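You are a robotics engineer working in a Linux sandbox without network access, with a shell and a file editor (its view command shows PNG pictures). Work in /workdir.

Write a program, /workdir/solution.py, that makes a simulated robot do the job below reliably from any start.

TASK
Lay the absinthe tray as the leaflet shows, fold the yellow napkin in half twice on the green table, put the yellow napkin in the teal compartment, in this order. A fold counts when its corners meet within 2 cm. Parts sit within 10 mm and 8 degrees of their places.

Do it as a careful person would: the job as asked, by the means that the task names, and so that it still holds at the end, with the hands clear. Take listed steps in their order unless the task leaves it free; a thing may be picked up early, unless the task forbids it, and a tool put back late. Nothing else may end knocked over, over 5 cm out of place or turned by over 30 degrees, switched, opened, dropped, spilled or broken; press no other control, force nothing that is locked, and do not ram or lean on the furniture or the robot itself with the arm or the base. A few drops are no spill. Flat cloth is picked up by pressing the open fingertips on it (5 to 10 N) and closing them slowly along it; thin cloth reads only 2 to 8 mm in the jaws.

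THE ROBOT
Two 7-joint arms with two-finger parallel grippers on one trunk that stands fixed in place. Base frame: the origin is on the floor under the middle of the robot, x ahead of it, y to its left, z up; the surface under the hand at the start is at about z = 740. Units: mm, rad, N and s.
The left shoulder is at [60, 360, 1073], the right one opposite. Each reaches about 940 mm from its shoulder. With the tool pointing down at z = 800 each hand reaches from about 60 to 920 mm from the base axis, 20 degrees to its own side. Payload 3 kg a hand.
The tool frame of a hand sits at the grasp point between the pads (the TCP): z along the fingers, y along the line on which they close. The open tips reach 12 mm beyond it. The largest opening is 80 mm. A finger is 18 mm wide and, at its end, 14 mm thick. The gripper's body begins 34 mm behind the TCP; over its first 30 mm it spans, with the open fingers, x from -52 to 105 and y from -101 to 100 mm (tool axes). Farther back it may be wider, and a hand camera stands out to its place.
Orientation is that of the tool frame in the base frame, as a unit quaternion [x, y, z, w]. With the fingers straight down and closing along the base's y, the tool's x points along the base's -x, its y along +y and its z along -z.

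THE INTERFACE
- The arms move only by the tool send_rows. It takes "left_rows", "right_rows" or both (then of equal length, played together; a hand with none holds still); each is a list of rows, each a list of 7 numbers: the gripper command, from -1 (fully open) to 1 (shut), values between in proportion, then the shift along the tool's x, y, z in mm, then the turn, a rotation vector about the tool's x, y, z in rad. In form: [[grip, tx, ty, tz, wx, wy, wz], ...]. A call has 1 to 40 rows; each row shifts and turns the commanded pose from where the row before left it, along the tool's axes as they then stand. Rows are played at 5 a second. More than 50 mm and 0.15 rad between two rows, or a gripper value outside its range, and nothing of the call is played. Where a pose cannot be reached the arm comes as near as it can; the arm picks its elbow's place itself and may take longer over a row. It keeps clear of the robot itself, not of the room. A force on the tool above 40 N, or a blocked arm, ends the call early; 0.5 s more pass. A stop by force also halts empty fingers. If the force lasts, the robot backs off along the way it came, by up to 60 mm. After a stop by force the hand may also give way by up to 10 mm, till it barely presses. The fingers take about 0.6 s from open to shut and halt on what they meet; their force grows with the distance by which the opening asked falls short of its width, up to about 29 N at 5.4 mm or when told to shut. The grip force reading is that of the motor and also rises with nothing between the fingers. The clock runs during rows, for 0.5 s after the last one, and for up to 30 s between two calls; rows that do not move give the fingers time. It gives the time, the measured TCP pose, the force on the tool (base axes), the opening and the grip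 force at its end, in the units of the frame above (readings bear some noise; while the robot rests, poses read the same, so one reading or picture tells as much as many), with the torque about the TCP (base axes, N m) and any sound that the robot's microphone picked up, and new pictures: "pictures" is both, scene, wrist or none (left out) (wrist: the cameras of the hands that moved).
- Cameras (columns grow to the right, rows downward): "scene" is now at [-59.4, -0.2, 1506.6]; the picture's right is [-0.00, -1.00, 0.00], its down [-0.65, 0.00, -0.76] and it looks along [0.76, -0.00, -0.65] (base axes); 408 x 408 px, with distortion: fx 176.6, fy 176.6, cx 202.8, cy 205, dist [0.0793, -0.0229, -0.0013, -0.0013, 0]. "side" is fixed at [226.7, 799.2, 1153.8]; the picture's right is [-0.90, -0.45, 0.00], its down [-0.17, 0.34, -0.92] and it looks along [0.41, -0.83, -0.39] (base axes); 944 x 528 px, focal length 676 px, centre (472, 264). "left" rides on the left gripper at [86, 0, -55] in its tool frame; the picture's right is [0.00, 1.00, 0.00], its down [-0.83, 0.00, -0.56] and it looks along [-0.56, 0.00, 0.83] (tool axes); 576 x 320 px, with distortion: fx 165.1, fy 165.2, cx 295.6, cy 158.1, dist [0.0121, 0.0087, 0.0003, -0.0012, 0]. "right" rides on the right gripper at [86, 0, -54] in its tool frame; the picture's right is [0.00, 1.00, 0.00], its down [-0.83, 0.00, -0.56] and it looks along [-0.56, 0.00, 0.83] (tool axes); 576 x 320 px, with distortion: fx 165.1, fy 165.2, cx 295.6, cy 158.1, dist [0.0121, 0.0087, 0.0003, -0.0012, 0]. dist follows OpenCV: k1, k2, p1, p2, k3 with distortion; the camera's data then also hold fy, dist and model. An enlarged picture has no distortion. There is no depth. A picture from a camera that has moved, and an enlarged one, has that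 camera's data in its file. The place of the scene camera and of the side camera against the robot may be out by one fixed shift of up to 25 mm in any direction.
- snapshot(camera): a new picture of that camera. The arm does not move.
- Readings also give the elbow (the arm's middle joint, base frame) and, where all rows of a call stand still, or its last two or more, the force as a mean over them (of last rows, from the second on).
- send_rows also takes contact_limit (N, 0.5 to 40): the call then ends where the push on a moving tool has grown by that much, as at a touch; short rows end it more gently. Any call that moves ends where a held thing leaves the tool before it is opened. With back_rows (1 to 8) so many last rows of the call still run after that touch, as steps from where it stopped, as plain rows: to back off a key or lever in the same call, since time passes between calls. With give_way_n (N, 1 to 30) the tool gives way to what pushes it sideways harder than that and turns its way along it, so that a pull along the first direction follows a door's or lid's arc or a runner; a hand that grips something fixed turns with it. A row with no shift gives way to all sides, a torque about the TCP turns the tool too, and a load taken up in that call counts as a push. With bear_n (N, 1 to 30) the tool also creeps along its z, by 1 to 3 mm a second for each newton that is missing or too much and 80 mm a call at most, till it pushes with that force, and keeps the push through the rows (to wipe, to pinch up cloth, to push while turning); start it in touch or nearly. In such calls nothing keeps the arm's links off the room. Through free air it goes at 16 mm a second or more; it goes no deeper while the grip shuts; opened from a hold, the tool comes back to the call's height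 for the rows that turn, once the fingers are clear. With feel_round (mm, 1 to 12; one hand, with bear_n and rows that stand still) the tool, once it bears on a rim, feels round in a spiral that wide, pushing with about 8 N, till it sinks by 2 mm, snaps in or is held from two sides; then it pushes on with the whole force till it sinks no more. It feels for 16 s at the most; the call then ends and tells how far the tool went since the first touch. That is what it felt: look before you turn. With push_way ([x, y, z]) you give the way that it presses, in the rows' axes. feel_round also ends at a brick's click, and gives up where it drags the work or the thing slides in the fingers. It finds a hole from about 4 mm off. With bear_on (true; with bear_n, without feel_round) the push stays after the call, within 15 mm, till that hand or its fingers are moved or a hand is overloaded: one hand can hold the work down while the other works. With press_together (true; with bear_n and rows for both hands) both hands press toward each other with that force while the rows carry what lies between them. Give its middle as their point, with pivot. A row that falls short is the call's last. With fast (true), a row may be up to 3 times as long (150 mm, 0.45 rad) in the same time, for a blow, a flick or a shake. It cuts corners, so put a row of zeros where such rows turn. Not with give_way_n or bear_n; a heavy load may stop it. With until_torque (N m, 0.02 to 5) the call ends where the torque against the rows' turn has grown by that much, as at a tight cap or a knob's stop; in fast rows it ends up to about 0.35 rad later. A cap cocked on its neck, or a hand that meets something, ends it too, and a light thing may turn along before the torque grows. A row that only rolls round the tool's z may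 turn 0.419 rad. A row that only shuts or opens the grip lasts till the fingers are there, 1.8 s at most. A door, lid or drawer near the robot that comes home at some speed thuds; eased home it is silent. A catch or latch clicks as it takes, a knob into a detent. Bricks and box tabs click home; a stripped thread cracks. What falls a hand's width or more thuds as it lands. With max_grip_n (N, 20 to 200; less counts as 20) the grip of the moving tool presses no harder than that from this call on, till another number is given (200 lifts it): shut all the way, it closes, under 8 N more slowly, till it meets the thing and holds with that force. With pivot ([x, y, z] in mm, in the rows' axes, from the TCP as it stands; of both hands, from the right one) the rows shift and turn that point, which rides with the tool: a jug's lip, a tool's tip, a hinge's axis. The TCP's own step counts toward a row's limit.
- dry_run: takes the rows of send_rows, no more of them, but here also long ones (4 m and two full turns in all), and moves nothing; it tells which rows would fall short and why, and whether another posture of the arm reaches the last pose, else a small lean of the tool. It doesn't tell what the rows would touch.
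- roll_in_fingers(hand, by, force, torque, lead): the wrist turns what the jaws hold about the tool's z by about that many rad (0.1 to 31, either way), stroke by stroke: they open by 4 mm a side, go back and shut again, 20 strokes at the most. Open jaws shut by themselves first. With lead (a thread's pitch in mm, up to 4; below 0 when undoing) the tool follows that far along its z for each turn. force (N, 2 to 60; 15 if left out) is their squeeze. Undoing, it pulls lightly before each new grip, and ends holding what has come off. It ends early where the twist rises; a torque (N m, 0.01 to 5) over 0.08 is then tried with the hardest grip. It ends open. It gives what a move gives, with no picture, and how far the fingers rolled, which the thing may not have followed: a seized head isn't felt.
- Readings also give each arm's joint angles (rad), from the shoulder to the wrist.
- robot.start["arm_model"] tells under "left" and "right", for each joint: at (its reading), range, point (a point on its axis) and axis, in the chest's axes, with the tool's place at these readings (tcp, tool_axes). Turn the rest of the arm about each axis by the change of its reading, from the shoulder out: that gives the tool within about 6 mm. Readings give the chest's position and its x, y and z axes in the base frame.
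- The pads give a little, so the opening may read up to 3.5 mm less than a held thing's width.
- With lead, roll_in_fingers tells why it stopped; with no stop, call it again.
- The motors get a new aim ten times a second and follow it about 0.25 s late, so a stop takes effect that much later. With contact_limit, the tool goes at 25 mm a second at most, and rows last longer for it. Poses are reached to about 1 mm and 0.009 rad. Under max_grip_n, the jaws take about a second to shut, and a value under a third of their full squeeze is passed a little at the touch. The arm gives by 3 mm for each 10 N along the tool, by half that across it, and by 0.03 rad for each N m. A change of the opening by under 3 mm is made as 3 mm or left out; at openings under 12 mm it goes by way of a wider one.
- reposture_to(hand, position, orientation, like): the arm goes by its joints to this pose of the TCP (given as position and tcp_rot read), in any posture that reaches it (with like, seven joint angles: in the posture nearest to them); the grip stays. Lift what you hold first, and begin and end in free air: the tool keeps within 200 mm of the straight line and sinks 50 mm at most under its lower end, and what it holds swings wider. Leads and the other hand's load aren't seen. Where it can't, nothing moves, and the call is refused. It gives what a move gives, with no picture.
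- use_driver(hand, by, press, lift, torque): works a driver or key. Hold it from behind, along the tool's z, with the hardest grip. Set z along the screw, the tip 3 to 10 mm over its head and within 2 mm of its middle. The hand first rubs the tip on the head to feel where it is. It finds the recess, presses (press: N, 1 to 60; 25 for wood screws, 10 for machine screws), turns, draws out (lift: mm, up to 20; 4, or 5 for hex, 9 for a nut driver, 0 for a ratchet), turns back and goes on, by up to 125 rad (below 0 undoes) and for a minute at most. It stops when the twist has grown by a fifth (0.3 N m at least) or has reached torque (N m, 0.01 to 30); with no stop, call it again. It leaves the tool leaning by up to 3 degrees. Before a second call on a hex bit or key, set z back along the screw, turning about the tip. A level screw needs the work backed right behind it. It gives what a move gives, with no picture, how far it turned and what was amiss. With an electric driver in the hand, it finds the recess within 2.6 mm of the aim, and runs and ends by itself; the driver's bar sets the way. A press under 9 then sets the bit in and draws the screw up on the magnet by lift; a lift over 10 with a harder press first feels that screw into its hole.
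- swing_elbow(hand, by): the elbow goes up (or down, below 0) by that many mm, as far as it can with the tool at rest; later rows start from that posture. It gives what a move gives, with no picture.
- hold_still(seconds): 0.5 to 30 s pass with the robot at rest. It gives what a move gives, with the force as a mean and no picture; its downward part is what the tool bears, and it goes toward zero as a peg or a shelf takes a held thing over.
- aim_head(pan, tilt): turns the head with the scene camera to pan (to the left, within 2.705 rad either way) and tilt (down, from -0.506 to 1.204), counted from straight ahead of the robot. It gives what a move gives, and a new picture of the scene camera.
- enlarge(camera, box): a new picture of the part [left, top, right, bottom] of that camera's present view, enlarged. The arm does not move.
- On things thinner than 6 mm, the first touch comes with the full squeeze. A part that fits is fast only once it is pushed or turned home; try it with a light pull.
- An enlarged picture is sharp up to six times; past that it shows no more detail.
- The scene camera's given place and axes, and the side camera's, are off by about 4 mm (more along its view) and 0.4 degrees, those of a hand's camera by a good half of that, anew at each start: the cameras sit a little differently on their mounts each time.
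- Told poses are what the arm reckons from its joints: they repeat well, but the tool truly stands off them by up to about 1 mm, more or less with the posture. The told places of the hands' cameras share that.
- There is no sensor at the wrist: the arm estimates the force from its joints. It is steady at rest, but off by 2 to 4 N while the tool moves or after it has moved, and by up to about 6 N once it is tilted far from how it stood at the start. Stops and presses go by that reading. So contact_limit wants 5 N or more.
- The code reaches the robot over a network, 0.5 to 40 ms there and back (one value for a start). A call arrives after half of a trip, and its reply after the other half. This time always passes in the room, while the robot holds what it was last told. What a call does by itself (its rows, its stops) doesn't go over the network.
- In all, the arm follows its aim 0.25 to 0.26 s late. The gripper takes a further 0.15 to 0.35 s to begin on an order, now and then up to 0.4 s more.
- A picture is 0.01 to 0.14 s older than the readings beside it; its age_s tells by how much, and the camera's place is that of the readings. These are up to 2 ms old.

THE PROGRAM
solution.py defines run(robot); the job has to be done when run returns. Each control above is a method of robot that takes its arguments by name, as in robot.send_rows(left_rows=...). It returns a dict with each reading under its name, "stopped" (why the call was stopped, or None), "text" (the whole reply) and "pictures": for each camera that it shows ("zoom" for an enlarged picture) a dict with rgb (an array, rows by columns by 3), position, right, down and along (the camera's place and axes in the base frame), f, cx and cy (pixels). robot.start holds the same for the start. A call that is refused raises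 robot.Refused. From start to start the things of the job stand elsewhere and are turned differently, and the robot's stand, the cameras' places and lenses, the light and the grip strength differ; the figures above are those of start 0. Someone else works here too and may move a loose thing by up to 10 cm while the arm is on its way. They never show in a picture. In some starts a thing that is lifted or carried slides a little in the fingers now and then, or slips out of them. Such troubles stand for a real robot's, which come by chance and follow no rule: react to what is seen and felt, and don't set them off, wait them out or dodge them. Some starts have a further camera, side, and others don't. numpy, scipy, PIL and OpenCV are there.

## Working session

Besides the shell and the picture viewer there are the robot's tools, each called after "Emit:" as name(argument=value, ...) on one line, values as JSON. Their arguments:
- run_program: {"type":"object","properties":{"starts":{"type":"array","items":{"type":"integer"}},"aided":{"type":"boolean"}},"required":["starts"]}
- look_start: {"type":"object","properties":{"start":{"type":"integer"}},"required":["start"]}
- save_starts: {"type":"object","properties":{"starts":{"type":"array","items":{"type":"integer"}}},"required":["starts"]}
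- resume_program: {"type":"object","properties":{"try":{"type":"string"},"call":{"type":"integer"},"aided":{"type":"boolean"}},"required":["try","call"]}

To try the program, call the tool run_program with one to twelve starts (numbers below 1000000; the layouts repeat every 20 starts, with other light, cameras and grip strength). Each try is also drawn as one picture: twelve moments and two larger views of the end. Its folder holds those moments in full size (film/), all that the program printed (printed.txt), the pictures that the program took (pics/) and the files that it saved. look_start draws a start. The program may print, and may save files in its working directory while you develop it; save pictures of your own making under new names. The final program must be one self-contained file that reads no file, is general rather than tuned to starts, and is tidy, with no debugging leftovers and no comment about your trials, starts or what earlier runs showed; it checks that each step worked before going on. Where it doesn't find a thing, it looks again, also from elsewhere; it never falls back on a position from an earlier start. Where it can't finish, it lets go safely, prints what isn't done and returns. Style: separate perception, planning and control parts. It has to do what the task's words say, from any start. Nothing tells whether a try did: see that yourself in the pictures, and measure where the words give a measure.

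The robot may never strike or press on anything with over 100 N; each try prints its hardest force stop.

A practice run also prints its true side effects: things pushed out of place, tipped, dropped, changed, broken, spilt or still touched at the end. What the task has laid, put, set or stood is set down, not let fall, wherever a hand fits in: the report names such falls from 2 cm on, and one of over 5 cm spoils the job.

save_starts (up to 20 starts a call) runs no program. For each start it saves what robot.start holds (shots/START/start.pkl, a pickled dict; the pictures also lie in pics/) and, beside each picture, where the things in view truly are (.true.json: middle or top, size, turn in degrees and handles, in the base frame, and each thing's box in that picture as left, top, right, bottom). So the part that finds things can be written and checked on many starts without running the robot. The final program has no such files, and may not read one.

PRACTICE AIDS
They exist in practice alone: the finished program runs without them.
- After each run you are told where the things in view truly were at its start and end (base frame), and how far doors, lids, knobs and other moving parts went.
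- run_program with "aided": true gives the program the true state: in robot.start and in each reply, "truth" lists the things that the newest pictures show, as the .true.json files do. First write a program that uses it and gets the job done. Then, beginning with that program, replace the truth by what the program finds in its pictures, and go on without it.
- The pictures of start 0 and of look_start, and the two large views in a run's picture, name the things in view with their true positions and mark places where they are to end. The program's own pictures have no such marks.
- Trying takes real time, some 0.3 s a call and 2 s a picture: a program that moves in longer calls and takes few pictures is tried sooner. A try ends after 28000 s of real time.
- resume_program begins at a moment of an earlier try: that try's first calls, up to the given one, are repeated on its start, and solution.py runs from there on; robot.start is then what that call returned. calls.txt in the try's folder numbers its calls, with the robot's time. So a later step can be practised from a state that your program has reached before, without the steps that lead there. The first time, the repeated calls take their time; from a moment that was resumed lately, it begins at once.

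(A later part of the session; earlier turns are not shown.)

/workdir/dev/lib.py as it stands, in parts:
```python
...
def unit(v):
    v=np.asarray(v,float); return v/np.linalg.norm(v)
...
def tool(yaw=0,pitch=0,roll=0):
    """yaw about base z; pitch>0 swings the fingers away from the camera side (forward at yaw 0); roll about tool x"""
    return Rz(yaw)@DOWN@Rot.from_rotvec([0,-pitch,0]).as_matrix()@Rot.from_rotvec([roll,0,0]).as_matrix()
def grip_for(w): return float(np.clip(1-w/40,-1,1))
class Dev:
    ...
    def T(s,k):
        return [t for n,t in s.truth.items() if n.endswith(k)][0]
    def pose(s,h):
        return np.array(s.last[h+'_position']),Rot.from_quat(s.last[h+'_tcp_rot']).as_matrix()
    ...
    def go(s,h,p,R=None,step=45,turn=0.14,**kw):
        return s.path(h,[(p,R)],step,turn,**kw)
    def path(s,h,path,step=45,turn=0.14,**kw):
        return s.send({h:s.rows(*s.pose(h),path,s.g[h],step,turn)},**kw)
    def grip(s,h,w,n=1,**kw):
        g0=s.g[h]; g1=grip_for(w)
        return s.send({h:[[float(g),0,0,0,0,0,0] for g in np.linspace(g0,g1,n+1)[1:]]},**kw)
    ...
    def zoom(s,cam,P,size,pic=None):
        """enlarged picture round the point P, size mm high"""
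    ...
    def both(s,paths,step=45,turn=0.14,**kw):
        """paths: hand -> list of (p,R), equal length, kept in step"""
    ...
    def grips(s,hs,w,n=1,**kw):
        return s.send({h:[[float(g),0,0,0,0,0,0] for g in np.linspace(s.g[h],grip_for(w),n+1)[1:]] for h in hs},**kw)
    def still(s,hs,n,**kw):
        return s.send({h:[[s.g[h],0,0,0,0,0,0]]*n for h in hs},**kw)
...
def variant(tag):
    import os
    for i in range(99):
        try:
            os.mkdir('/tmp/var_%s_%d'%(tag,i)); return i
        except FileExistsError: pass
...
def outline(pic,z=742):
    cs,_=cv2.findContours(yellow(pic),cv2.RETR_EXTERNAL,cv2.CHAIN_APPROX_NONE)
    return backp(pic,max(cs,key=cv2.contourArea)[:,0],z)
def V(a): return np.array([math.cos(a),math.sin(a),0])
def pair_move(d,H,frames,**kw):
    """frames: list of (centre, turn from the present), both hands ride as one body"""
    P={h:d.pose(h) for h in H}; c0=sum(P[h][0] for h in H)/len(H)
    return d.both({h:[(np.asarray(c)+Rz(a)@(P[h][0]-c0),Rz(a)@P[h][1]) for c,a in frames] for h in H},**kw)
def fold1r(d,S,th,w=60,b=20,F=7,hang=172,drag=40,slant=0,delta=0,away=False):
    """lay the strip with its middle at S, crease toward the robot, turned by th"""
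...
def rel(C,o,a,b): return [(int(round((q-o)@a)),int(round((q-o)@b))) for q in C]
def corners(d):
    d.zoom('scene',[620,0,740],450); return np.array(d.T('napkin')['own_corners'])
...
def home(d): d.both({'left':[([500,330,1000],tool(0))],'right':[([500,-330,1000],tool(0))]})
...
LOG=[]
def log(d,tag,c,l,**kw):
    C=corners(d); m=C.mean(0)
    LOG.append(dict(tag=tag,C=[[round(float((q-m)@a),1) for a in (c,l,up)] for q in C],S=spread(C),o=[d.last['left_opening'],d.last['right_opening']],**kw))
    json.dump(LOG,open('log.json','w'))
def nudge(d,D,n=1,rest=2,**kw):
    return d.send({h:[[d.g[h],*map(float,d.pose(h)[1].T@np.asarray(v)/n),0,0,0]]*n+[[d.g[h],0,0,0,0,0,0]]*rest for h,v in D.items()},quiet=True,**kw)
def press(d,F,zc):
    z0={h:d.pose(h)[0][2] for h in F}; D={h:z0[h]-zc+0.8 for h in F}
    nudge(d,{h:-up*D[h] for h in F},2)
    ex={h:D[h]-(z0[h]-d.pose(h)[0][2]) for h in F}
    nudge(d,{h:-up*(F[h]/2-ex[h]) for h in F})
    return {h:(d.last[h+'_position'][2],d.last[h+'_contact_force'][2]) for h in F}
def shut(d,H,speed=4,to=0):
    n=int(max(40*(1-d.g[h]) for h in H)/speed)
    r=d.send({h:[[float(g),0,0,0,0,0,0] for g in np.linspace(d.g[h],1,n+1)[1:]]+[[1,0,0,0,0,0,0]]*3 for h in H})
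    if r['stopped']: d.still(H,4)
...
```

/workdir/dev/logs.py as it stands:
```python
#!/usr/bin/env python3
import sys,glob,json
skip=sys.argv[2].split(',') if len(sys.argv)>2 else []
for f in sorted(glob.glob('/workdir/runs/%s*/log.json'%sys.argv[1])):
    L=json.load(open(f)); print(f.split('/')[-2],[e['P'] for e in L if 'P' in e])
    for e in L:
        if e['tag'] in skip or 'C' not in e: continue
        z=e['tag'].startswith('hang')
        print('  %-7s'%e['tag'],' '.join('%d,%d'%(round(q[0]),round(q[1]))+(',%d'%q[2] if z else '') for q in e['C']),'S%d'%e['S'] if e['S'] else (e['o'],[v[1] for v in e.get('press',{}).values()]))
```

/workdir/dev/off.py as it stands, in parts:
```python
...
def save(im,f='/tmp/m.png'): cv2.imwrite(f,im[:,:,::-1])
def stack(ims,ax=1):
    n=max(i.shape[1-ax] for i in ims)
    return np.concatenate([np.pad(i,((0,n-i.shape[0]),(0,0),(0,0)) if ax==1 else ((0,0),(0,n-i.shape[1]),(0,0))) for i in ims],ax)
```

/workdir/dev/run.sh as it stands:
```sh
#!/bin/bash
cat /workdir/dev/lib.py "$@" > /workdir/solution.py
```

Emit:
resume_program(try="025_start19", call=21, aided=true)

```text
start 19: the program ran to its end; ended at 71 s after 29 calls; force stops 0; side effects: wj linen is still touched; picture: runs/028_start19/film.png
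truly, at the start (base frame, mm): walnut serving tray middle [637.0, -381.0, 751.0], turned -22.0 degrees; corked water carafe middle [810.0, 212.0, 794.0], turned 175.0 degrees; green-rimmed saucer middle [526.0, 243.0, 749.0], turned -25.0 degrees; absinthe glass middle [634.0, 485.0, 803.0], turned 75.0 degrees; slotted spoon middle [543.0, 376.0, 760.0], turned 177.0 degrees; sugar cube middle [776.0, 412.0, 748.0], turned 60.0 degrees; yellow napkin middle [616.0, 4.0, 740.0], its own corners [[453.0, 154.0, 741.0], [466.0, -148.0, 741.0], [770.0, -141.0, 741.0], [756.0, 162.0, 741.0]], 100% lying open; green table top [770.0, 0.0, 740.0], turned -90.0 degrees; teal compartment top [612.0, -442.0, 746.0], turned -22.0 degrees; spoon rest middle [562.0, 375.0, 749.0], turned -93.0 degrees; leaflet middle [983.0, -56.0, 873.0], turned -81.0 degrees
truly, at the end (base frame, mm): walnut serving tray middle [637.0, -381.0, 751.0], turned -22.0 degrees; corked water carafe middle [810.0, 212.0, 794.0], turned 175.0 degrees; green-rimmed saucer middle [526.0, 243.0, 749.0], turned -25.0 degrees; absinthe glass middle [634.0, 485.0, 803.0], turned 75.0 degrees; slotted spoon middle [543.0, 376.0, 760.0], turned 177.0 degrees; sugar cube middle [776.0, 412.0, 748.0], turned 60.0 degrees; yellow napkin middle [582.0, 1.0, 744.0], its own corners [[624.0, 146.0, 742.0], [448.0, -53.0, 742.0], [449.0, -52.0, 741.0], [621.0, 138.0, 741.0]], 41% lying open; green table top [770.0, 0.0, 740.0], turned -90.0 degrees; teal compartment top [612.0, -442.0, 746.0], turned -22.0 degrees; spoon rest middle [562.0, 375.0, 749.0], turned -93.0 degrees; leaflet middle [983.0, -56.0, 873.0], turned -81.0 degrees
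 left [531.3, 50.5, 755.1] F [-0.9, -2.8, 2.4] open 4.1 gf 15.3
 right [614.6, -28.9, 759.4] F [-1.7, 0.1, 11.3] open 6.8 gf 14.2
```

```bash
cd /workdir; SL=-18,-15,-12,-9,-6,-3,-17,-14,-11,-8,-5,-2,-16,-13,-10,-7,-4,-1 dev/mont.py 028 6 320
```

```text
(1920, 537)
```

View /tmp/m.png

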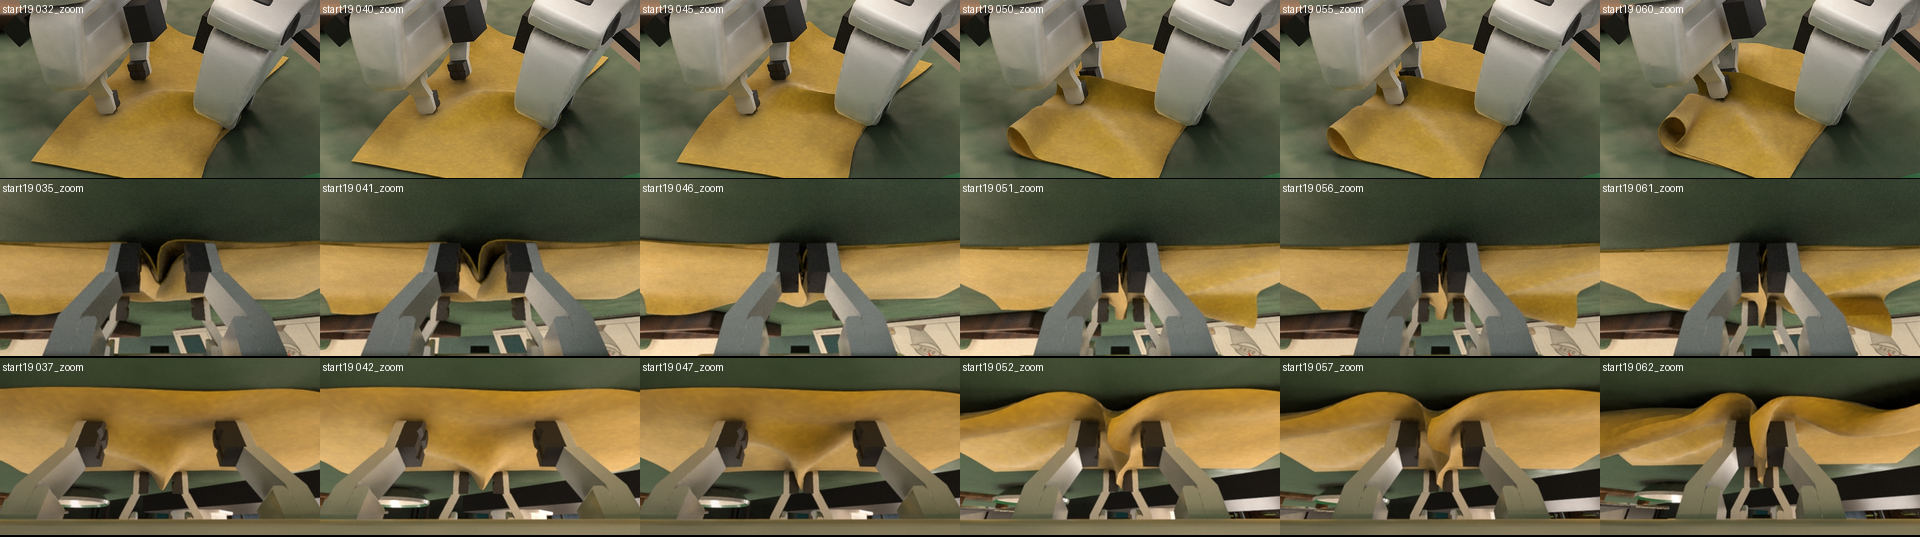

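```bash
cd /workdir; cat >> dev/lib.py <<'E'
def grab5(d,atO=-1,atC=116,FO=3.5,FC=2.5,w=60,wc=44,po=15,pc=15,speed=4,shift=0,oc=-2,rise=0,mode='ridge',pics=True):
    H=('left','right')
    C=corners(d); NL,NR,FR,FL=C
    c=unit(NL+FL-NR-FR); c[2]=0; l=np.cross(up,c); M=C.mean(0); M[2]=741
    l*=np.sign((np.array(d.T('napkin')['centre'])-M)@l)
    ho,hc=('right','left') if l[1]>0 else ('left','right')
    Ro=tool(math.atan2(l[1],l[0]),math.radians(po)); Rc=tool(math.atan2(-l[1],-l[0]),math.radians(pc))
    d.g[ho]=grip_for(w); d.g[hc]=grip_for(wc)
    co=M+l*atO+c*oc; cc=M+l*atC+c*(oc+shift); hi=0 if mode=='both' else 22
    d.both({ho:[(co+up*150-l*100,Ro),(co+up*60,Ro)],hc:[(cc+up*150+l*100,Rc),(cc+up*(60+hi),Rc)]})
    d.both({ho:[(co+up*24,Ro)],hc:[(cc+up*(24+hi),Rc)]},step=25); nudge(d,{h:-up*5 for h in H})
    def look():
        if pics: d.zoom(ho,co,90); d.zoom(hc,cc,90)
    if mode=='both':
        P=press(d,{ho:FO,hc:FC},755.2); look(); shut(d,H,speed); nudge(d,{ho:up*FO/2,hc:up*FC/2},rest=0)
    else:
        P=press(d,{ho:FO},755.2); shut(d,(ho,),speed)
        nudge(d,{ho:up*(FO/2+rise)},3); nudge(d,{hc:-up*hi},2); look()
        P.update(press(d,{hc:FC},755.6)); shut(d,(hc,),speed); nudge(d,{hc:up*FC/2},rest=0)
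    look()
    LOG.append(dict(tag='shut',C=[rel([p],q,c,l)[0] for p,q in zip(corners(d),C)],S=0,o=[d.last[ho+'_opening'],d.last[hc+'_opening']],press=P))
    z=d.pose(hc)[0][2]+max(rise,12); d.both({ho:[([*co[:2],z],Ro)],hc:[([*cc[:2],z],Rc)]},step=10,quiet=True)
    return ho,hc,c,l
def lay3(d,ho,hc,c,l,dirs=(1,),taut=3):
    H=('left','right'); m=sum(d.pose(h)[0] for h in H)/2; m[2]=755.5
    for k,s in enumerate(dirs):
        u=c*s; a,b=110,100
        pair_move(d,H,[(m+up*175-u*a/2,0),(m+up*175-u*a,0)],step=15)
        if k==0:
            d.both({ho:[(d.pose(ho)[0]-l*taut,None)],hc:[(d.pose(hc)[0]+l*taut,None)]},step=2);d.still(H,3); log(d,'hang',c,l)
        pair_move(d,H,[(m+up*150-u*a,0),(m+up*100+u*(b-125),0),(m+up*8+u*b,0)],step=15,quiet=True)
        log(d,'lay%+d'%s,c,l)
    m=sum(d.pose(h)[0] for h in H)/2
    d.grips(H,30,2); pair_move(d,H,[(m+up*60,0)],quiet=True); home(d); log(d,'free',c,l); d.zoom('scene',m-c*75-up*12,230)
E
cat > dev/e22.py <<'E'
def run(robot):
    d=Dev(robot); d.zoom('scene',[650,0,740],380); H=('left','right')
    v=variant('e22'); P=[dict(rise=0),dict(rise=25),dict(rise=50,atC=110),dict(rise=25,wc=28),dict(mode='both',atC=140,wc=60,FC=3.5),dict(mode='both',wc=30,FC=3.5)][v%6]
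    front=d.T('table')['top'][0]-350
    fold1r(d,[front+165,0],math.radians(-45),away=True); home(d)
    log(d,'f1',V(math.pi/4),V(-math.pi/4),P=P)
    lay3(d,*grab5(d,**P))
E
dev/run.sh dev/e22.py
```

```text
(no output)
```

Emit:
run_program(starts=[19,39,59,79,99,119,139,159,179,199,219,239], aided=true)

```text
start 19: the program ran to its end; ended at 81 s after 44 calls; force stops 0; side effects: none; picture: runs/029_start19/film.png
truly, at the start (base frame, mm): walnut serving tray middle [637.0, -381.0, 751.0], turned -22.0 degrees; corked water carafe middle [810.0, 212.0, 794.0], turned 175.0 degrees; green-rimmed saucer middle [526.0, 243.0, 749.0], turned -25.0 degrees; absinthe glass middle [634.0, 485.0, 803.0], turned 75.0 degrees; slotted spoon middle [543.0, 376.0, 760.0], turned 177.0 degrees; sugar cube middle [776.0, 412.0, 748.0], turned 60.0 degrees; yellow napkin middle [616.0, 4.0, 740.0], its own corners [[453.0, 154.0, 741.0], [466.0, -148.0, 741.0], [770.0, -141.0, 741.0], [756.0, 162.0, 741.0]], 100% lying open; green table top [770.0, 0.0, 740.0], turned -90.0 degrees; teal compartment top [612.0, -442.0, 746.0], turned -22.0 degrees; spoon rest middle [562.0, 375.0, 749.0], turned -93.0 degrees; leaflet middle [983.0, -56.0, 873.0], turned -81.0 degrees
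truly, at the end (base frame, mm): walnut serving tray middle [637.0, -381.0, 751.0], turned -22.0 degrees; corked water carafe middle [810.0, 212.0, 794.0], turned 175.0 degrees; green-rimmed saucer middle [526.0, 243.0, 749.0], turned -25.0 degrees; absinthe glass middle [634.0, 485.0, 803.0], turned 75.0 degrees; slotted spoon middle [543.0, 376.0, 760.0], turned 177.0 degrees; sugar cube middle [776.0, 412.0, 748.0], turned 60.0 degrees; yellow napkin middle [609.0, 41.0, 749.0], its own corners [[527.0, 49.0, 741.0], [498.0, 36.0, 741.0], [510.0, 21.0, 741.0], [525.0, 18.0, 741.0]], 27% lying open; green table top [770.0, 0.0, 740.0], turned -90.0 degrees; teal compartment top [612.0, -442.0, 746.0], turned -22.0 degrees; spoon rest middle [562.0, 375.0, 749.0], turned -93.0 degrees

start 39: the program ran to its end; ended at 97 s after 44 calls; force stops 0; side effects: none; picture: runs/029_start39/film.png
truly, at the start (base frame, mm): walnut serving tray middle [637.0, -380.0, 751.0], turned -22.0 degrees; corked water carafe middle [810.0, 212.0, 794.0], turned 175.0 degrees; green-rimmed saucer middle [526.0, 243.0, 749.0], turned -25.0 degrees; absinthe glass middle [634.0, 485.0, 803.0], turned 75.0 degrees; slotted spoon middle [543.0, 376.0, 760.0], turned 177.0 degrees; sugar cube middle [776.0, 413.0, 748.0], turned 60.0 degrees; yellow napkin middle [616.0, 4.0, 740.0], its own corners [[453.0, 154.0, 741.0], [466.0, -148.0, 741.0], [770.0, -140.0, 741.0], [756.0, 162.0, 741.0]], 100% lying open; green table top [770.0, 0.0, 740.0], turned -90.0 degrees; teal compartment top [612.0, -442.0, 746.0], turned -22.0 degrees; spoon rest middle [562.0, 375.0, 749.0], turned -93.0 degrees; leaflet middle [983.0, -55.0, 873.0], turned -81.0 degrees
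truly, at the end (base frame, mm): walnut serving tray middle [637.0, -380.0, 751.0], turned -22.0 degrees; corked water carafe middle [810.0, 212.0, 794.0], turned 175.0 degrees; green-rimmed saucer middle [526.0, 243.0, 749.0], turned -25.0 degrees; absinthe glass middle [634.0, 485.0, 803.0], turned 75.0 degrees; slotted spoon middle [543.0, 376.0, 760.0], turned 177.0 degrees; sugar cube middle [776.0, 413.0, 748.0], turned 60.0 degrees; yellow napkin middle [604.0, 44.0, 749.0], its own corners [[519.0, 57.0, 741.0], [501.0, 33.0, 742.0], [505.0, 33.0, 741.0], [508.0, 38.0, 741.0]], 28% lying open; green table top [770.0, 0.0, 740.0], turned -90.0 degrees; teal compartment top [612.0, -442.0, 746.0], turned -22.0 degrees; spoon rest middle [562.0, 375.0, 749.0], turned -93.0 degrees

start 59: the program ran to its end; ended at 88 s after 45 calls; force stops 0; side effects: none; picture: runs/029_start59/film.png
truly, at the start (base frame, mm): walnut serving tray middle [637.0, -381.0, 751.0], turned -22.0 degrees; corked water carafe middle [810.0, 212.0, 794.0], turned 175.0 degrees; green-rimmed saucer middle [526.0, 243.0, 749.0], turned -25.0 degrees; absinthe glass middle [634.0, 485.0, 803.0], turned 75.0 degrees; slotted spoon middle [543.0, 376.0, 760.0], turned 177.0 degrees; sugar cube middle [776.0, 412.0, 748.0], turned 60.0 degrees; yellow napkin middle [616.0, 4.0, 740.0], its own corners [[453.0, 154.0, 741.0], [466.0, -148.0, 741.0], [770.0, -141.0, 741.0], [756.0, 162.0, 741.0]], 100% lying open; green table top [770.0, 0.0, 740.0], turned -90.0 degrees; teal compartment top [612.0, -442.0, 746.0], turned -22.0 degrees; spoon rest middle [562.0, 375.0, 749.0], turned -93.0 degrees
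truly, at the end (base frame, mm): walnut serving tray middle [637.0, -381.0, 751.0], turned -22.0 degrees; corked water carafe middle [810.0, 212.0, 794.0], turned 175.0 degrees; green-rimmed saucer middle [526.0, 243.0, 749.0], turned -25.0 degrees; absinthe glass middle [634.0, 485.0, 803.0], turned 75.0 degrees; slotted spoon middle [543.0, 376.0, 760.0], turned 177.0 degrees; sugar cube middle [776.0, 412.0, 748.0], turned 60.0 degrees; yellow napkin middle [613.0, 31.0, 751.0], its own corners [[541.0, 63.0, 741.0], [511.0, 23.0, 742.0], [513.0, 22.0, 741.0], [538.0, 55.0, 740.0]], 23% lying open; green table top [770.0, 0.0, 740.0], turned -90.0 degrees; teal compartment top [612.0, -442.0, 746.0], turned -22.0 degrees; spoon rest middle [562.0, 375.0, 749.0], turned -93.0 degrees

start 79: the program ran to its end; ended at 89 s after 44 calls; force stops 0; side effects: none; picture: runs/029_start79/film.png
truly, at the start (base frame, mm): walnut serving tray middle [637.0, -381.0, 751.0], turned -22.0 degrees; corked water carafe middle [810.0, 212.0, 794.0], turned 175.0 degrees; green-rimmed saucer middle [526.0, 243.0, 749.0], turned -25.0 degrees; absinthe glass middle [634.0, 485.0, 803.0], turned 75.0 degrees; slotted spoon middle [543.0, 376.0, 760.0], turned 177.0 degrees; sugar cube middle [776.0, 412.0, 748.0], turned 60.0 degrees; yellow napkin middle [616.0, 4.0, 740.0], its own corners [[453.0, 154.0, 741.0], [466.0, -148.0, 741.0], [770.0, -141.0, 741.0], [756.0, 162.0, 741.0]], 100% lying open; green table top [770.0, 0.0, 740.0], turned -90.0 degrees; teal compartment top [612.0, -442.0, 746.0], turned -22.0 degrees; spoon rest middle [562.0, 375.0, 749.0], turned -93.0 degrees
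truly, at the end (base frame, mm): walnut serving tray middle [637.0, -381.0, 751.0], turned -22.0 degrees; corked water carafe middle [810.0, 212.0, 794.0], turned 175.0 degrees; green-rimmed saucer middle [526.0, 243.0, 749.0], turned -25.0 degrees; absinthe glass middle [634.0, 485.0, 803.0], turned 75.0 degrees; slotted spoon middle [543.0, 376.0, 760.0], turned 177.0 degrees; sugar cube middle [776.0, 412.0, 748.0], turned 60.0 degrees; yellow napkin middle [605.0, 37.0, 748.0], its own corners [[512.0, 38.0, 741.0], [506.0, 29.0, 743.0], [505.0, 29.0, 742.0], [508.0, 37.0, 742.0]], 28% lying open; green table top [770.0, 0.0, 740.0], turned -90.0 degrees; teal compartment top [612.0, -442.0, 746.0], turned -22.0 degrees; spoon rest middle [562.0, 375.0, 749.0], turned -93.0 degrees

start 99: the program ran to its end; ended at 77 s after 44 calls; force stops 0; side effects: none; picture: runs/029_start99/film.png
truly, at the start (base frame, mm): walnut serving tray middle [637.0, -380.0, 751.0], turned -22.0 degrees; corked water carafe middle [810.0, 212.0, 794.0], turned 175.0 degrees; green-rimmed saucer middle [526.0, 243.0, 749.0], turned -25.0 degrees; absinthe glass middle [634.0, 485.0, 803.0], turned 75.0 degrees; slotted spoon middle [543.0, 376.0, 760.0], turned 177.0 degrees; sugar cube middle [776.0, 413.0, 748.0], turned 60.0 degrees; yellow napkin middle [616.0, 4.0, 740.0], its own corners [[453.0, 154.0, 741.0], [466.0, -148.0, 741.0], [770.0, -140.0, 741.0], [756.0, 162.0, 741.0]], 100% lying open; green table top [770.0, 0.0, 740.0], turned -90.0 degrees; teal compartment top [612.0, -442.0, 746.0], turned -22.0 degrees; spoon rest middle [562.0, 375.0, 749.0], turned -93.0 degrees
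truly, at the end (base frame, mm): walnut serving tray middle [637.0, -380.0, 751.0], turned -22.0 degrees; corked water carafe middle [810.0, 212.0, 794.0], turned 175.0 degrees; green-rimmed saucer middle [526.0, 243.0, 749.0], turned -25.0 degrees; absinthe glass middle [634.0, 485.0, 803.0], turned 75.0 degrees; slotted spoon middle [543.0, 376.0, 760.0], turned 177.0 degrees; sugar cube middle [776.0, 413.0, 748.0], turned 60.0 degrees; yellow napkin middle [581.0, 41.0, 745.0], its own corners [[492.0, 97.0, 741.0], [485.0, 75.0, 742.0], [484.0, 72.0, 741.0], [494.0, 66.0, 741.0]], 29% lying open; green table top [770.0, 0.0, 740.0], turned -90.0 degrees; teal compartment top [612.0, -442.0, 746.0], turned -22.0 degrees; spoon rest middle [562.0, 375.0, 749.0], turned -93.0 degrees

start 119: the program ran to its end; ended at 86 s after 39 calls; force stops 0; side effects: none; picture: runs/029_start119/film.png
truly, at the start (base frame, mm): walnut serving tray middle [637.0, -381.0, 751.0], turned -22.0 degrees; corked water carafe middle [810.0, 212.0, 794.0], turned 175.0 degrees; green-rimmed saucer middle [526.0, 243.0, 749.0], turned -25.0 degrees; absinthe glass middle [634.0, 485.0, 803.0], turned 75.0 degrees; slotted spoon middle [543.0, 376.0, 760.0], turned 177.0 degrees; sugar cube middle [776.0, 412.0, 748.0], turned 60.0 degrees; yellow napkin middle [616.0, 4.0, 740.0], its own corners [[453.0, 154.0, 741.0], [466.0, -148.0, 741.0], [770.0, -141.0, 741.0], [756.0, 162.0, 741.0]], 100% lying open; green table top [770.0, 0.0, 740.0], turned -90.0 degrees; teal compartment top [612.0, -442.0, 746.0], turned -22.0 degrees; spoon rest middle [562.0, 375.0, 749.0], turned -93.0 degrees
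truly, at the end (base frame, mm): walnut serving tray middle [637.0, -381.0, 751.0], turned -22.0 degrees; corked water carafe middle [810.0, 212.0, 794.0], turned 175.0 degrees; green-rimmed saucer middle [526.0, 243.0, 749.0], turned -25.0 degrees; absinthe glass middle [634.0, 485.0, 803.0], turned 75.0 degrees; slotted spoon middle [543.0, 376.0, 760.0], turned 177.0 degrees; sugar cube middle [776.0, 412.0, 748.0], turned 60.0 degrees; yellow napkin middle [583.0, 37.0, 748.0], its own corners [[489.0, 91.0, 741.0], [486.0, 59.0, 742.0], [487.0, 60.0, 741.0], [494.0, 57.0, 741.0]], 28% lying open; green table top [770.0, 0.0, 740.0], turned -90.0 degrees; teal compartment top [612.0, -442.0, 746.0], turned -22.0 degrees; spoon rest middle [562.0, 375.0, 749.0], turned -93.0 degrees

start 139: the program ran to its end; ended at 77 s after 39 calls; force stops 0; side effects: none; picture: runs/029_start139/film.png
truly, at the start (base frame, mm): walnut serving tray middle [637.0, -380.0, 751.0], turned -22.0 degrees; corked water carafe middle [810.0, 212.0, 794.0], turned 175.0 degrees; green-rimmed saucer middle [526.0, 243.0, 749.0], turned -25.0 degrees; absinthe glass middle [634.0, 485.0, 803.0], turned 75.0 degrees; slotted spoon middle [543.0, 376.0, 760.0], turned 177.0 degrees; sugar cube middle [776.0, 413.0, 748.0], turned 60.0 degrees; yellow napkin middle [616.0, 4.0, 740.0], its own corners [[453.0, 154.0, 741.0], [466.0, -148.0, 741.0], [770.0, -140.0, 741.0], [756.0, 162.0, 741.0]], 100% lying open; green table top [770.0, 0.0, 740.0], turned -90.0 degrees; teal compartment top [612.0, -442.0, 746.0], turned -22.0 degrees; spoon rest middle [562.0, 375.0, 749.0], turned -93.0 degrees
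truly, at the end (base frame, mm): walnut serving tray middle [637.0, -380.0, 751.0], turned -22.0 degrees; corked water carafe middle [810.0, 212.0, 794.0], turned 175.0 degrees; green-rimmed saucer middle [526.0, 243.0, 749.0], turned -25.0 degrees; absinthe glass middle [634.0, 485.0, 803.0], turned 75.0 degrees; slotted spoon middle [543.0, 376.0, 760.0], turned 177.0 degrees; sugar cube middle [776.0, 413.0, 748.0], turned 60.0 degrees; yellow napkin middle [583.0, 37.0, 746.0], its own corners [[488.0, 90.0, 741.0], [488.0, 63.0, 742.0], [488.0, 60.0, 741.0], [493.0, 62.0, 741.0]], 28% lying open; green table top [770.0, 0.0, 740.0], turned -90.0 degrees; teal compartment top [612.0, -442.0, 746.0], turned -22.0 degrees; spoon rest middle [562.0, 375.0, 749.0], turned -93.0 degrees

start 159: the program ran to its end; ended at 85 s after 44 calls; force stops 0; side effects: none; picture: runs/029_start159/film.png
truly, at the start (base frame, mm): walnut serving tray middle [637.0, -381.0, 751.0], turned -22.0 degrees; corked water carafe middle [810.0, 212.0, 794.0], turned 175.0 degrees; green-rimmed saucer middle [526.0, 243.0, 749.0], turned -25.0 degrees; absinthe glass middle [634.0, 485.0, 803.0], turned 75.0 degrees; slotted spoon middle [543.0, 376.0, 760.0], turned 177.0 degrees; sugar cube middle [776.0, 412.0, 748.0], turned 60.0 degrees; yellow napkin middle [616.0, 4.0, 740.0], its own corners [[453.0, 154.0, 741.0], [466.0, -148.0, 741.0], [770.0, -141.0, 741.0], [756.0, 162.0, 741.0]], 100% lying open; green table top [770.0, 0.0, 740.0], turned -90.0 degrees; teal compartment top [612.0, -442.0, 746.0], turned -22.0 degrees; spoon rest middle [562.0, 375.0, 749.0], turned -93.0 degrees
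truly, at the end (base frame, mm): walnut serving tray middle [637.0, -381.0, 751.0], turned -22.0 degrees; corked water carafe middle [810.0, 212.0, 794.0], turned 175.0 degrees; green-rimmed saucer middle [526.0, 243.0, 749.0], turned -25.0 degrees; absinthe glass middle [634.0, 485.0, 803.0], turned 75.0 degrees; slotted spoon middle [543.0, 376.0, 760.0], turned 177.0 degrees; sugar cube middle [776.0, 412.0, 748.0], turned 60.0 degrees; yellow napkin middle [607.0, 35.0, 747.0], its own corners [[506.0, 41.0, 741.0], [508.0, 25.0, 743.0], [508.0, 25.0, 742.0], [513.0, 32.0, 742.0]], 28% lying open; green table top [770.0, 0.0, 740.0], turned -90.0 degrees; teal compartment top [612.0, -442.0, 746.0], turned -22.0 degrees; spoon rest middle [562.0, 375.0, 749.0], turned -93.0 degrees

start 179: the program ran to its end; ended at 86 s after 44 calls; force stops 0; side effects: none; picture: runs/029_start179/film.png
truly, at the start (base frame, mm): walnut serving tray middle [637.0, -381.0, 751.0], turned -22.0 degrees; corked water carafe middle [810.0, 212.0, 794.0], turned 175.0 degrees; green-rimmed saucer middle [526.0, 243.0, 749.0], turned -25.0 degrees; absinthe glass middle [634.0, 485.0, 803.0], turned 75.0 degrees; slotted spoon middle [543.0, 376.0, 760.0], turned 177.0 degrees; sugar cube middle [776.0, 412.0, 748.0], turned 60.0 degrees; yellow napkin middle [616.0, 4.0, 740.0], its own corners [[453.0, 154.0, 741.0], [466.0, -148.0, 741.0], [770.0, -141.0, 741.0], [756.0, 162.0, 741.0]], 100% lying open; green table top [770.0, 0.0, 740.0], turned -90.0 degrees; teal compartment top [612.0, -442.0, 746.0], turned -22.0 degrees; spoon rest middle [562.0, 375.0, 749.0], turned -93.0 degrees
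truly, at the end (base frame, mm): walnut serving tray middle [637.0, -381.0, 751.0], turned -22.0 degrees; corked water carafe middle [810.0, 212.0, 794.0], turned 175.0 degrees; green-rimmed saucer middle [526.0, 243.0, 749.0], turned -25.0 degrees; absinthe glass middle [634.0, 485.0, 803.0], turned 75.0 degrees; slotted spoon middle [543.0, 376.0, 760.0], turned 177.0 degrees; sugar cube middle [776.0, 412.0, 748.0], turned 60.0 degrees; yellow napkin middle [616.0, 36.0, 745.0], its own corners [[525.0, 35.0, 741.0], [510.0, 23.0, 742.0], [514.0, 23.0, 741.0], [524.0, 22.0, 741.0]], 27% lying open; green table top [770.0, 0.0, 740.0], turned -90.0 degrees; teal compartment top [612.0, -442.0, 746.0], turned -22.0 degrees; spoon rest middle [562.0, 375.0, 749.0], turned -93.0 degrees

start 199: the program ran to its end; ended at 92 s after 44 calls; force stops 0; side effects: none; picture: runs/029_start199/film.png
truly, at the start (base frame, mm): walnut serving tray middle [637.0, -381.0, 751.0], turned -22.0 degrees; corked water carafe middle [810.0, 212.0, 794.0], turned 175.0 degrees; green-rimmed saucer middle [526.0, 243.0, 749.0], turned -25.0 degrees; absinthe glass middle [634.0, 485.0, 803.0], turned 75.0 degrees; slotted spoon middle [543.0, 376.0, 760.0], turned 177.0 degrees; sugar cube middle [776.0, 412.0, 748.0], turned 60.0 degrees; yellow napkin middle [616.0, 4.0, 740.0], its own corners [[453.0, 154.0, 741.0], [466.0, -148.0, 741.0], [770.0, -141.0, 741.0], [756.0, 162.0, 741.0]], 100% lying open; green table top [770.0, 0.0, 740.0], turned -90.0 degrees; teal compartment top [612.0, -442.0, 746.0], turned -22.0 degrees; spoon rest middle [562.0, 375.0, 749.0], turned -93.0 degrees
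truly, at the end (base frame, mm): walnut serving tray middle [637.0, -381.0, 751.0], turned -22.0 degrees; corked water carafe middle [810.0, 212.0, 794.0], turned 175.0 degrees; green-rimmed saucer middle [526.0, 243.0, 749.0], turned -25.0 degrees; absinthe glass middle [634.0, 485.0, 803.0], turned 75.0 degrees; slotted spoon middle [543.0, 376.0, 760.0], turned 177.0 degrees; sugar cube middle [776.0, 412.0, 748.0], turned 60.0 degrees; yellow napkin middle [609.0, 35.0, 746.0], its own corners [[508.0, 42.0, 741.0], [508.0, 25.0, 743.0], [509.0, 22.0, 743.0], [512.0, 32.0, 741.0]], 26% lying open; green table top [770.0, 0.0, 740.0], turned -90.0 degrees; teal compartment top [612.0, -442.0, 746.0], turned -22.0 degrees; spoon rest middle [562.0, 375.0, 749.0], turned -93.0 degrees

start 219: the program ran to its end; ended at 77 s after 40 calls; force stops 0; side effects: none; picture: runs/029_start219/film.png
truly, at the start (base frame, mm): walnut serving tray middle [637.0, -381.0, 751.0], turned -22.0 degrees; corked water carafe middle [810.0, 212.0, 794.0], turned 175.0 degrees; green-rimmed saucer middle [526.0, 243.0, 749.0], turned -25.0 degrees; absinthe glass middle [634.0, 485.0, 803.0], turned 75.0 degrees; slotted spoon middle [543.0, 376.0, 760.0], turned 177.0 degrees; sugar cube middle [776.0, 412.0, 748.0], turned 60.0 degrees; yellow napkin middle [616.0, 4.0, 740.0], its own corners [[453.0, 154.0, 741.0], [466.0, -148.0, 741.0], [770.0, -141.0, 741.0], [756.0, 162.0, 741.0]], 100% lying open; green table top [770.0, 0.0, 740.0], turned -90.0 degrees; teal compartment top [612.0, -442.0, 746.0], turned -22.0 degrees; spoon rest middle [562.0, 375.0, 749.0], turned -93.0 degrees; leaflet middle [983.0, -56.0, 873.0], turned -81.0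 degrees
truly, at the end (base frame, mm): walnut serving tray middle [637.0, -381.0, 751.0], turned -22.0 degrees; corked water carafe middle [810.0, 212.0, 794.0], turned 175.0 degrees; green-rimmed saucer middle [526.0, 243.0, 749.0], turned -25.0 degrees; absinthe glass middle [634.0, 485.0, 803.0], turned 75.0 degrees; slotted spoon middle [543.0, 376.0, 760.0], turned 177.0 degrees; sugar cube middle [776.0, 412.0, 748.0], turned 60.0 degrees; yellow napkin middle [616.0, 33.0, 744.0], its own corners [[512.0, 37.0, 741.0], [513.0, 21.0, 743.0], [520.0, 22.0, 742.0], [518.0, 25.0, 742.0]], 28% lying open; green table top [770.0, 0.0, 740.0], turned -90.0 degrees; teal compartment top [612.0, -442.0, 746.0], turned -22.0 degrees; spoon rest middle [562.0, 375.0, 749.0], turned -93.0 degrees
STOP stopped in row 14 (left hand): the held thing left the tool; the commanded pose is now the

start 239: the program ran to its end; ended at 78 s after 39 calls; force stops 0; side effects: none; picture: runs/029_start239/film.png
truly, at the start (base frame, mm): walnut serving tray middle [637.0, -381.0, 751.0], turned -22.0 degrees; corked water carafe middle [810.0, 212.0, 794.0], turned 175.0 degrees; green-rimmed saucer middle [526.0, 243.0, 749.0], turned -25.0 degrees; absinthe glass middle [634.0, 485.0, 803.0], turned 75.0 degrees; slotted spoon middle [543.0, 376.0, 760.0], turned 177.0 degrees; sugar cube middle [776.0, 412.0, 748.0], turned 60.0 degrees; yellow napkin middle [616.0, 4.0, 740.0], its own corners [[453.0, 154.0, 741.0], [466.0, -148.0, 741.0], [770.0, -141.0, 741.0], [756.0, 162.0, 741.0]], 100% lying open; green table top [770.0, 0.0, 740.0], turned -90.0 degrees; teal compartment top [612.0, -442.0, 746.0], turned -22.0 degrees; spoon rest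 middle [562.0, 375.0, 749.0], turned -93.0 degrees
truly, at the end (base frame, mm): walnut serving tray middle [637.0, -381.0, 751.0], turned -22.0 degrees; corked water carafe middle [810.0, 212.0, 794.0], turned 175.0 degrees; green-rimmed saucer middle [526.0, 243.0, 749.0], turned -25.0 degrees; absinthe glass middle [634.0, 485.0, 803.0], turned 75.0 degrees; slotted spoon middle [543.0, 376.0, 760.0], turned 177.0 degrees; sugar cube middle [776.0, 412.0, 748.0], turned 60.0 degrees; yellow napkin middle [637.0, -20.0, 755.0], its own corners [[555.0, -8.0, 741.0], [551.0, -14.0, 741.0], [637.0, -83.0, 741.0], [643.0, -23.0, 741.0]], 27% lying open; green table top [770.0, 0.0, 740.0], turned -90.0 degrees; teal compartment top [612.0, -442.0, 746.0], turned -22.0 degrees; spoon rest middle [562.0, 375.0, 749.0], turned -93.0 degrees
```

```bash
cd /workdir; dev/logs.py 029 f1,lay+1
```

```text
029_start119 [{'mode': 'both', 'wc': 30, 'FC': 3.5}]
  shut    -25,-22 17,-10 17,-10 -25,-21 ([2.6, 1.9], [5.4, 4.3])
  hang    21,-11,0 -13,5,2 -8,3,-2 -1,3,0 S37
  free    17,-17 -8,3 -6,3 -4,10 S34
029_start139 [{'mode': 'both', 'wc': 30, 'FC': 3.5}]
  shut    -28,-29 15,-2 18,-3 -29,-28 ([4.8, 1.4], [6.0, 6.6])
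  hang    23,-20,6 -18,14,0 -12,10,-5 7,-4,-1 S53
  free    14,-16 -5,3 -7,5 -2,7 S30
029_start159 [{'rise': 25, 'wc': 28}]
  shut    -32,-21 25,-10 25,-13 -33,-22 ([3.4, 2.1], [5.1, 3.5])
  hang    10,-6,0 -11,6,1 -8,6,-2 9,-6,1 S23
  free    5,-9 -5,4 -5,4 4,2 S16
029_start179 [{'rise': 25}]
  shut    -31,-17 23,-6 26,-9 -34,-17 ([3.0, 2.3], [4.6, 3.0])
  hang    8,1,0 -9,0,1 -6,0,-1 8,0,0 S17
  free    11,-2 -8,-4 -5,-1 1,7 S19
029_start19 [{'rise': 50, 'atC': 110}]
  shut    -51,-33 43,-23 44,-26 -54,-31 ([3.4, 15.6], [0.3, 3.3])
  hang    13,-1,5 -14,-5,0 -8,0,-3 8,6,0 S27
  free    21,-4 -8,-16 -11,3 -2,16 S32
029_start199 [{'rise': 0}]
  shut    -23,-6 16,14 18,13 -25,-8 ([3.4, 2.5], [2.7, 4.6])
  hang    18,-8,-1 -18,6,3 -18,7,0 17,-6,0 S39
  free    8,-9 -5,3 -6,6 3,1 S20
029_start219 [{'mode': 'both', 'atC': 140, 'wc': 60, 'FC': 3.5}]
  shut    -23,-3 16,8 17,8 -23,-1 ([2.7, 2.4], [4.1, 3.8])
  hang    5,-8,-2 -6,0,3 -2,7,0 3,1,-1 S16
  free    5,-10 -6,2 0,6 1,2 S17
029_start239 [{'mode': 'both', 'atC': 140, 'wc': 60, 'FC': 3.5}]
  shut    -16,2 -10,46 -10,44 -20,-5 ([0.0, 1.9], [5.0, 4.8])
  hang    -31,-20,3 -28,-40,10 11,47,-7 49,13,-7 S97
  free    -12,-46 -19,-45 -9,64 39,27 S111
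029_start39 [{'rise': 50, 'atC': 110}]
  shut    -52,-31 43,-21 45,-24 -56,-32 ([3.1, 6.2], [3.9, 2.5])
  hang    18,1,0 -21,3,2 -6,2,-2 9,-6,0 S39
  free    20,-4 -10,0 -8,3 -2,1 S30
029_start59 [{'rise': 0}]
  shut    -22,-7 16,12 19,10 -25,-8 ([2.9, 2.2], [4.8, 1.6])
  hang    26,-11,-3 -26,9,4 -26,9,2 26,-7,-3 S55
  free    27,-4 -23,2 -22,4 19,-1 S50
029_start79 [{'rise': 25}]
  shut    -32,-19 24,-10 26,-13 -32,-23 ([3.1, 1.9], [3.3, 2.6])
  hang    10,-1,-1 -12,7,2 -8,4,-3 10,-10,2 S28
  free    6,0 -4,2 -5,1 3,-2 S11
029_start99 [{'rise': 25, 'wc': 28}]
  shut    -34,-30 27,-15 29,-18 -34,-29 ([2.9, 0.0], [3.5, 4.1])
  hang    17,-2,-5 -9,7,2 -6,-3,0 -2,-1,1 S28
  free    16,-11 -4,-1 -7,0 -5,12 S31
```

```bash
cd /workdir; SL=-1 PACK=1 ASP=1 dev/mont.py 029 6 260; cp /tmp/m.png /tmp/m1.png;  SL=3,4,5,6 dev/mont.py 029_start79,029_start179,029_start99 4 390; python3 -c "
import sys; sys.path.insert(0,'dev')
from off import *
save(stack([cv2.imread('/tmp/m1.png')[:,:,::-1],cv2.imread('/tmp/m.png')[:,:,::-1]],0))"
```

```text
(1560, 520)
(1560, 654)
```

View /tmp/m.png

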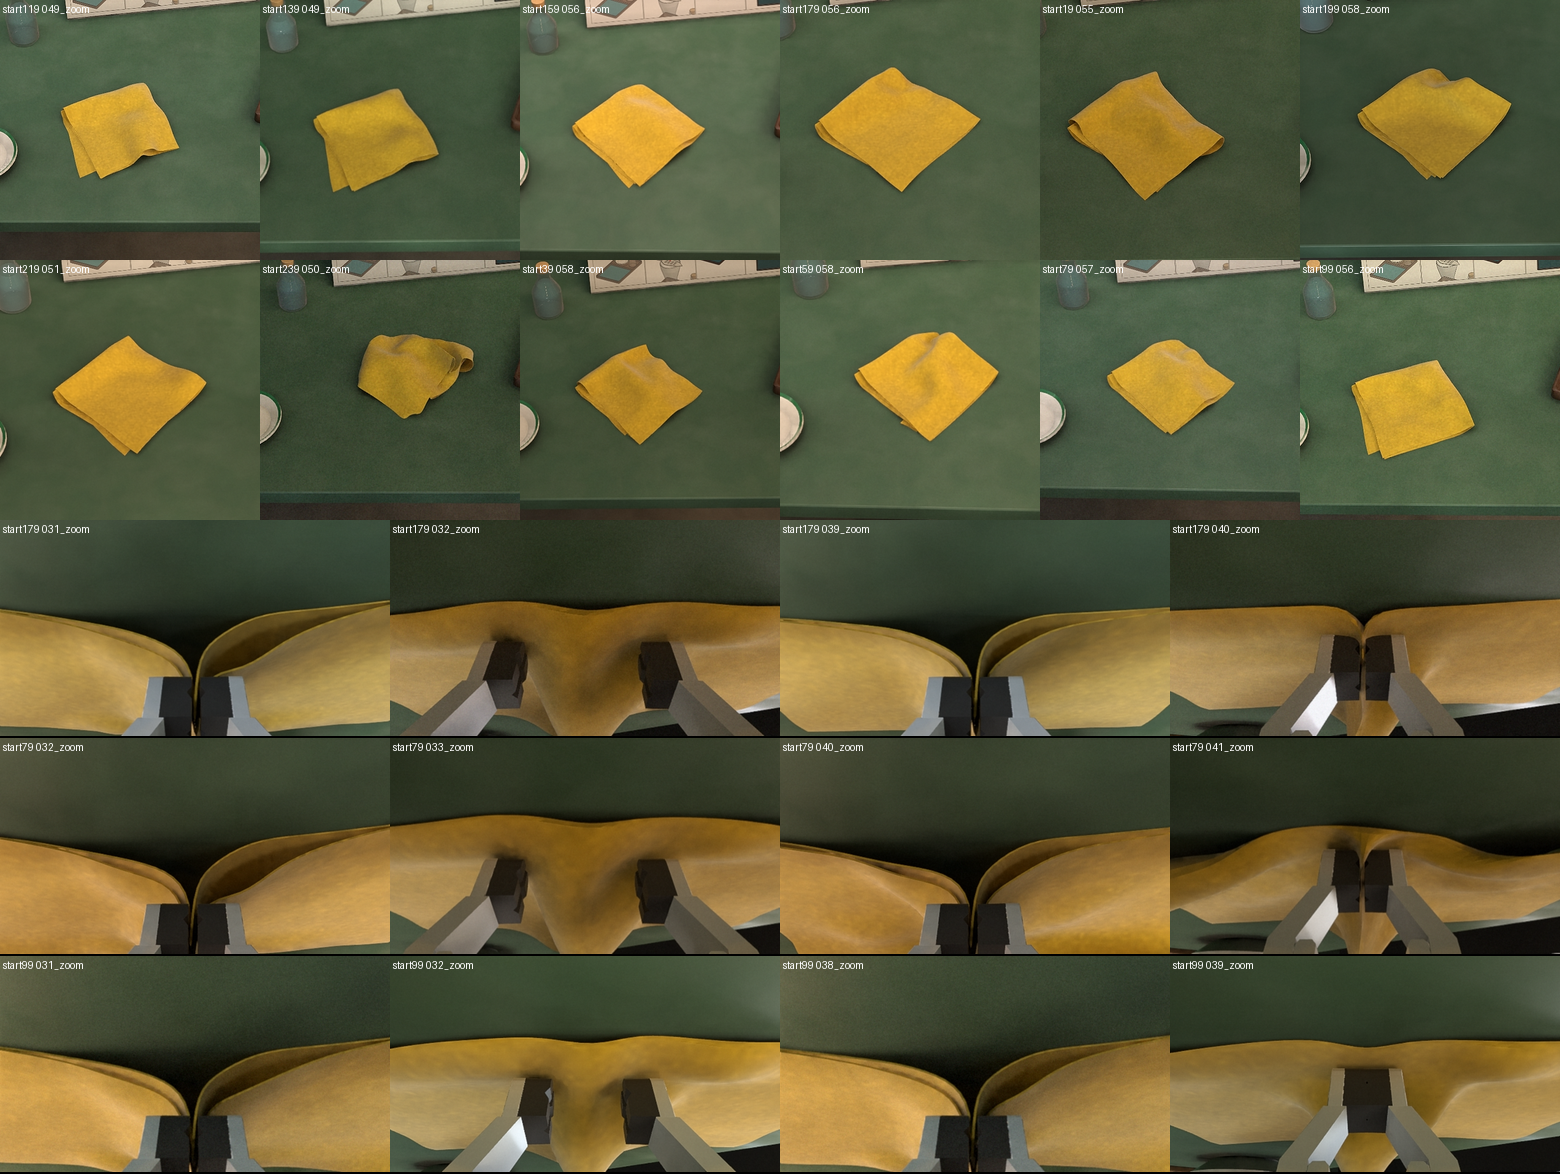

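```bash
cd /workdir; cat >> dev/lib.py <<'E'
def lay4(d,ho,hc,c,l,a=110,b=100):
    H=('left','right'); m=sum(d.pose(h)[0] for h in H)/2; m[2]=755.5; u=c
    pair_move(d,H,[(m+up*175-u*a/2,0),(m+up*175-u*a,0)],step=15); d.still(H,2)
    g0=np.linalg.norm(d.pose(ho)[0]-d.pose(hc)[0])
    nudge(d,{ho:-l*12,hc:l*12},12,rest=0,contact_limit=5)
    d.still(H,3); f=[round(float(np.dot(d.last[h+'_contact_force'],l)),1) for h in(ho,hc)]
    log(d,'hang',c,l,P=(round(np.linalg.norm(d.pose(ho)[0]-d.pose(hc)[0])-g0,1),f))
    pair_move(d,H,[(m+up*160-u*a,0),(m+up*135+u*(65-a),0),(m+up*92+u*(b-85),0),(m+up*8+u*b,0)],step=15,quiet=True)
    log(d,'lay',c,l)
    m=sum(d.pose(h)[0] for h in H)/2
    d.grips(H,30,2); pair_move(d,H,[(m+up*60,0)],quiet=True); home(d); log(d,'free',c,l); d.zoom('scene',m-c*75-up*12,230)
def regrip(d,dist,w,F=3):
    h='right'; C=corners(d); t=C.mean(0); m=np.array(d.T('napkin')['centre']); g=m-t; g[2]=0; g=unit(g); R=tool(math.atan2(g[1],g[0]))
    d.g[h]=grip_for(w); k=t+g*205; k[2]=741
    d.go(h,k+up*130,R); O=outline(d.zoom(h,k-g*30,260),745); s=(O-t)@g; tip=O[s>s.max()-4].mean(0)
    g=tip-t; g[2]=0; g=unit(g); R=tool(math.atan2(g[1],g[0])); p=tip-g*dist; p[2]=741
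    d.path(h,[(p+up*60,R),(p+up*26,R)],step=25); nudge(d,{h:-up*5}); press(d,{h:F},754.5); d.zoom(h,p,110)
    shut(d,(h,)); d.zoom(h,p,110); nudge(d,{h:up*F/2},rest=0); return g,p
def air(d,g,p,drag=25,shift=0):
    h='right'; n=np.cross(up,g); z=p*[1,1,0]+up*756
    d.path(h,[(z+up*30,None),(z+up*130-g*60,None),(z+up*215-g*120,None)],step=15,quiet=True); d.still((h,),3); log(d,'hang2',g,n)
    d.zoom('scene',z+up*100-g*120,300) ; L=180; e=z-g*shift
    d.path(h,[(e+up*(L+10)-g*(L+drag),None),(e+up*(L-25)-g*(L-35),None),(e+up*95-g*95,None),(e+up*6,None)],step=15,quiet=True)
    d.grip(h,40,2); d.go(h,e+up*70); home(d); log(d,'air',g,n); d.zoom('scene',e-g*80-up*12,230)
E
cat > dev/e23.py <<'E'
def run(robot):
    d=Dev(robot); d.zoom('scene',[650,0,740],380); H=('left','right')
    v=variant('e23'); P=dict(rise=25,wc=46,FC=3,atC=[116,128][v%2],**[dict(atO=1,FO=4),dict(atO=2,FO=7),dict(atO=4,FO=8)][v//2%3]); G=[(28,70),(42,44)][v//6]
    front=d.T('table')['top'][0]-350
    fold1r(d,[front+165,0],math.radians(-45),away=True); home(d)
    log(d,'f1',V(math.pi/4),V(-math.pi/4),P=(P['atC'],P['atO'],P['FO'],G))
    lay4(d,*grab5(d,pics=False,**P))
    air(d,*regrip(d,*G))
E
dev/run.sh dev/e23.py
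```

```text
(no output)
```

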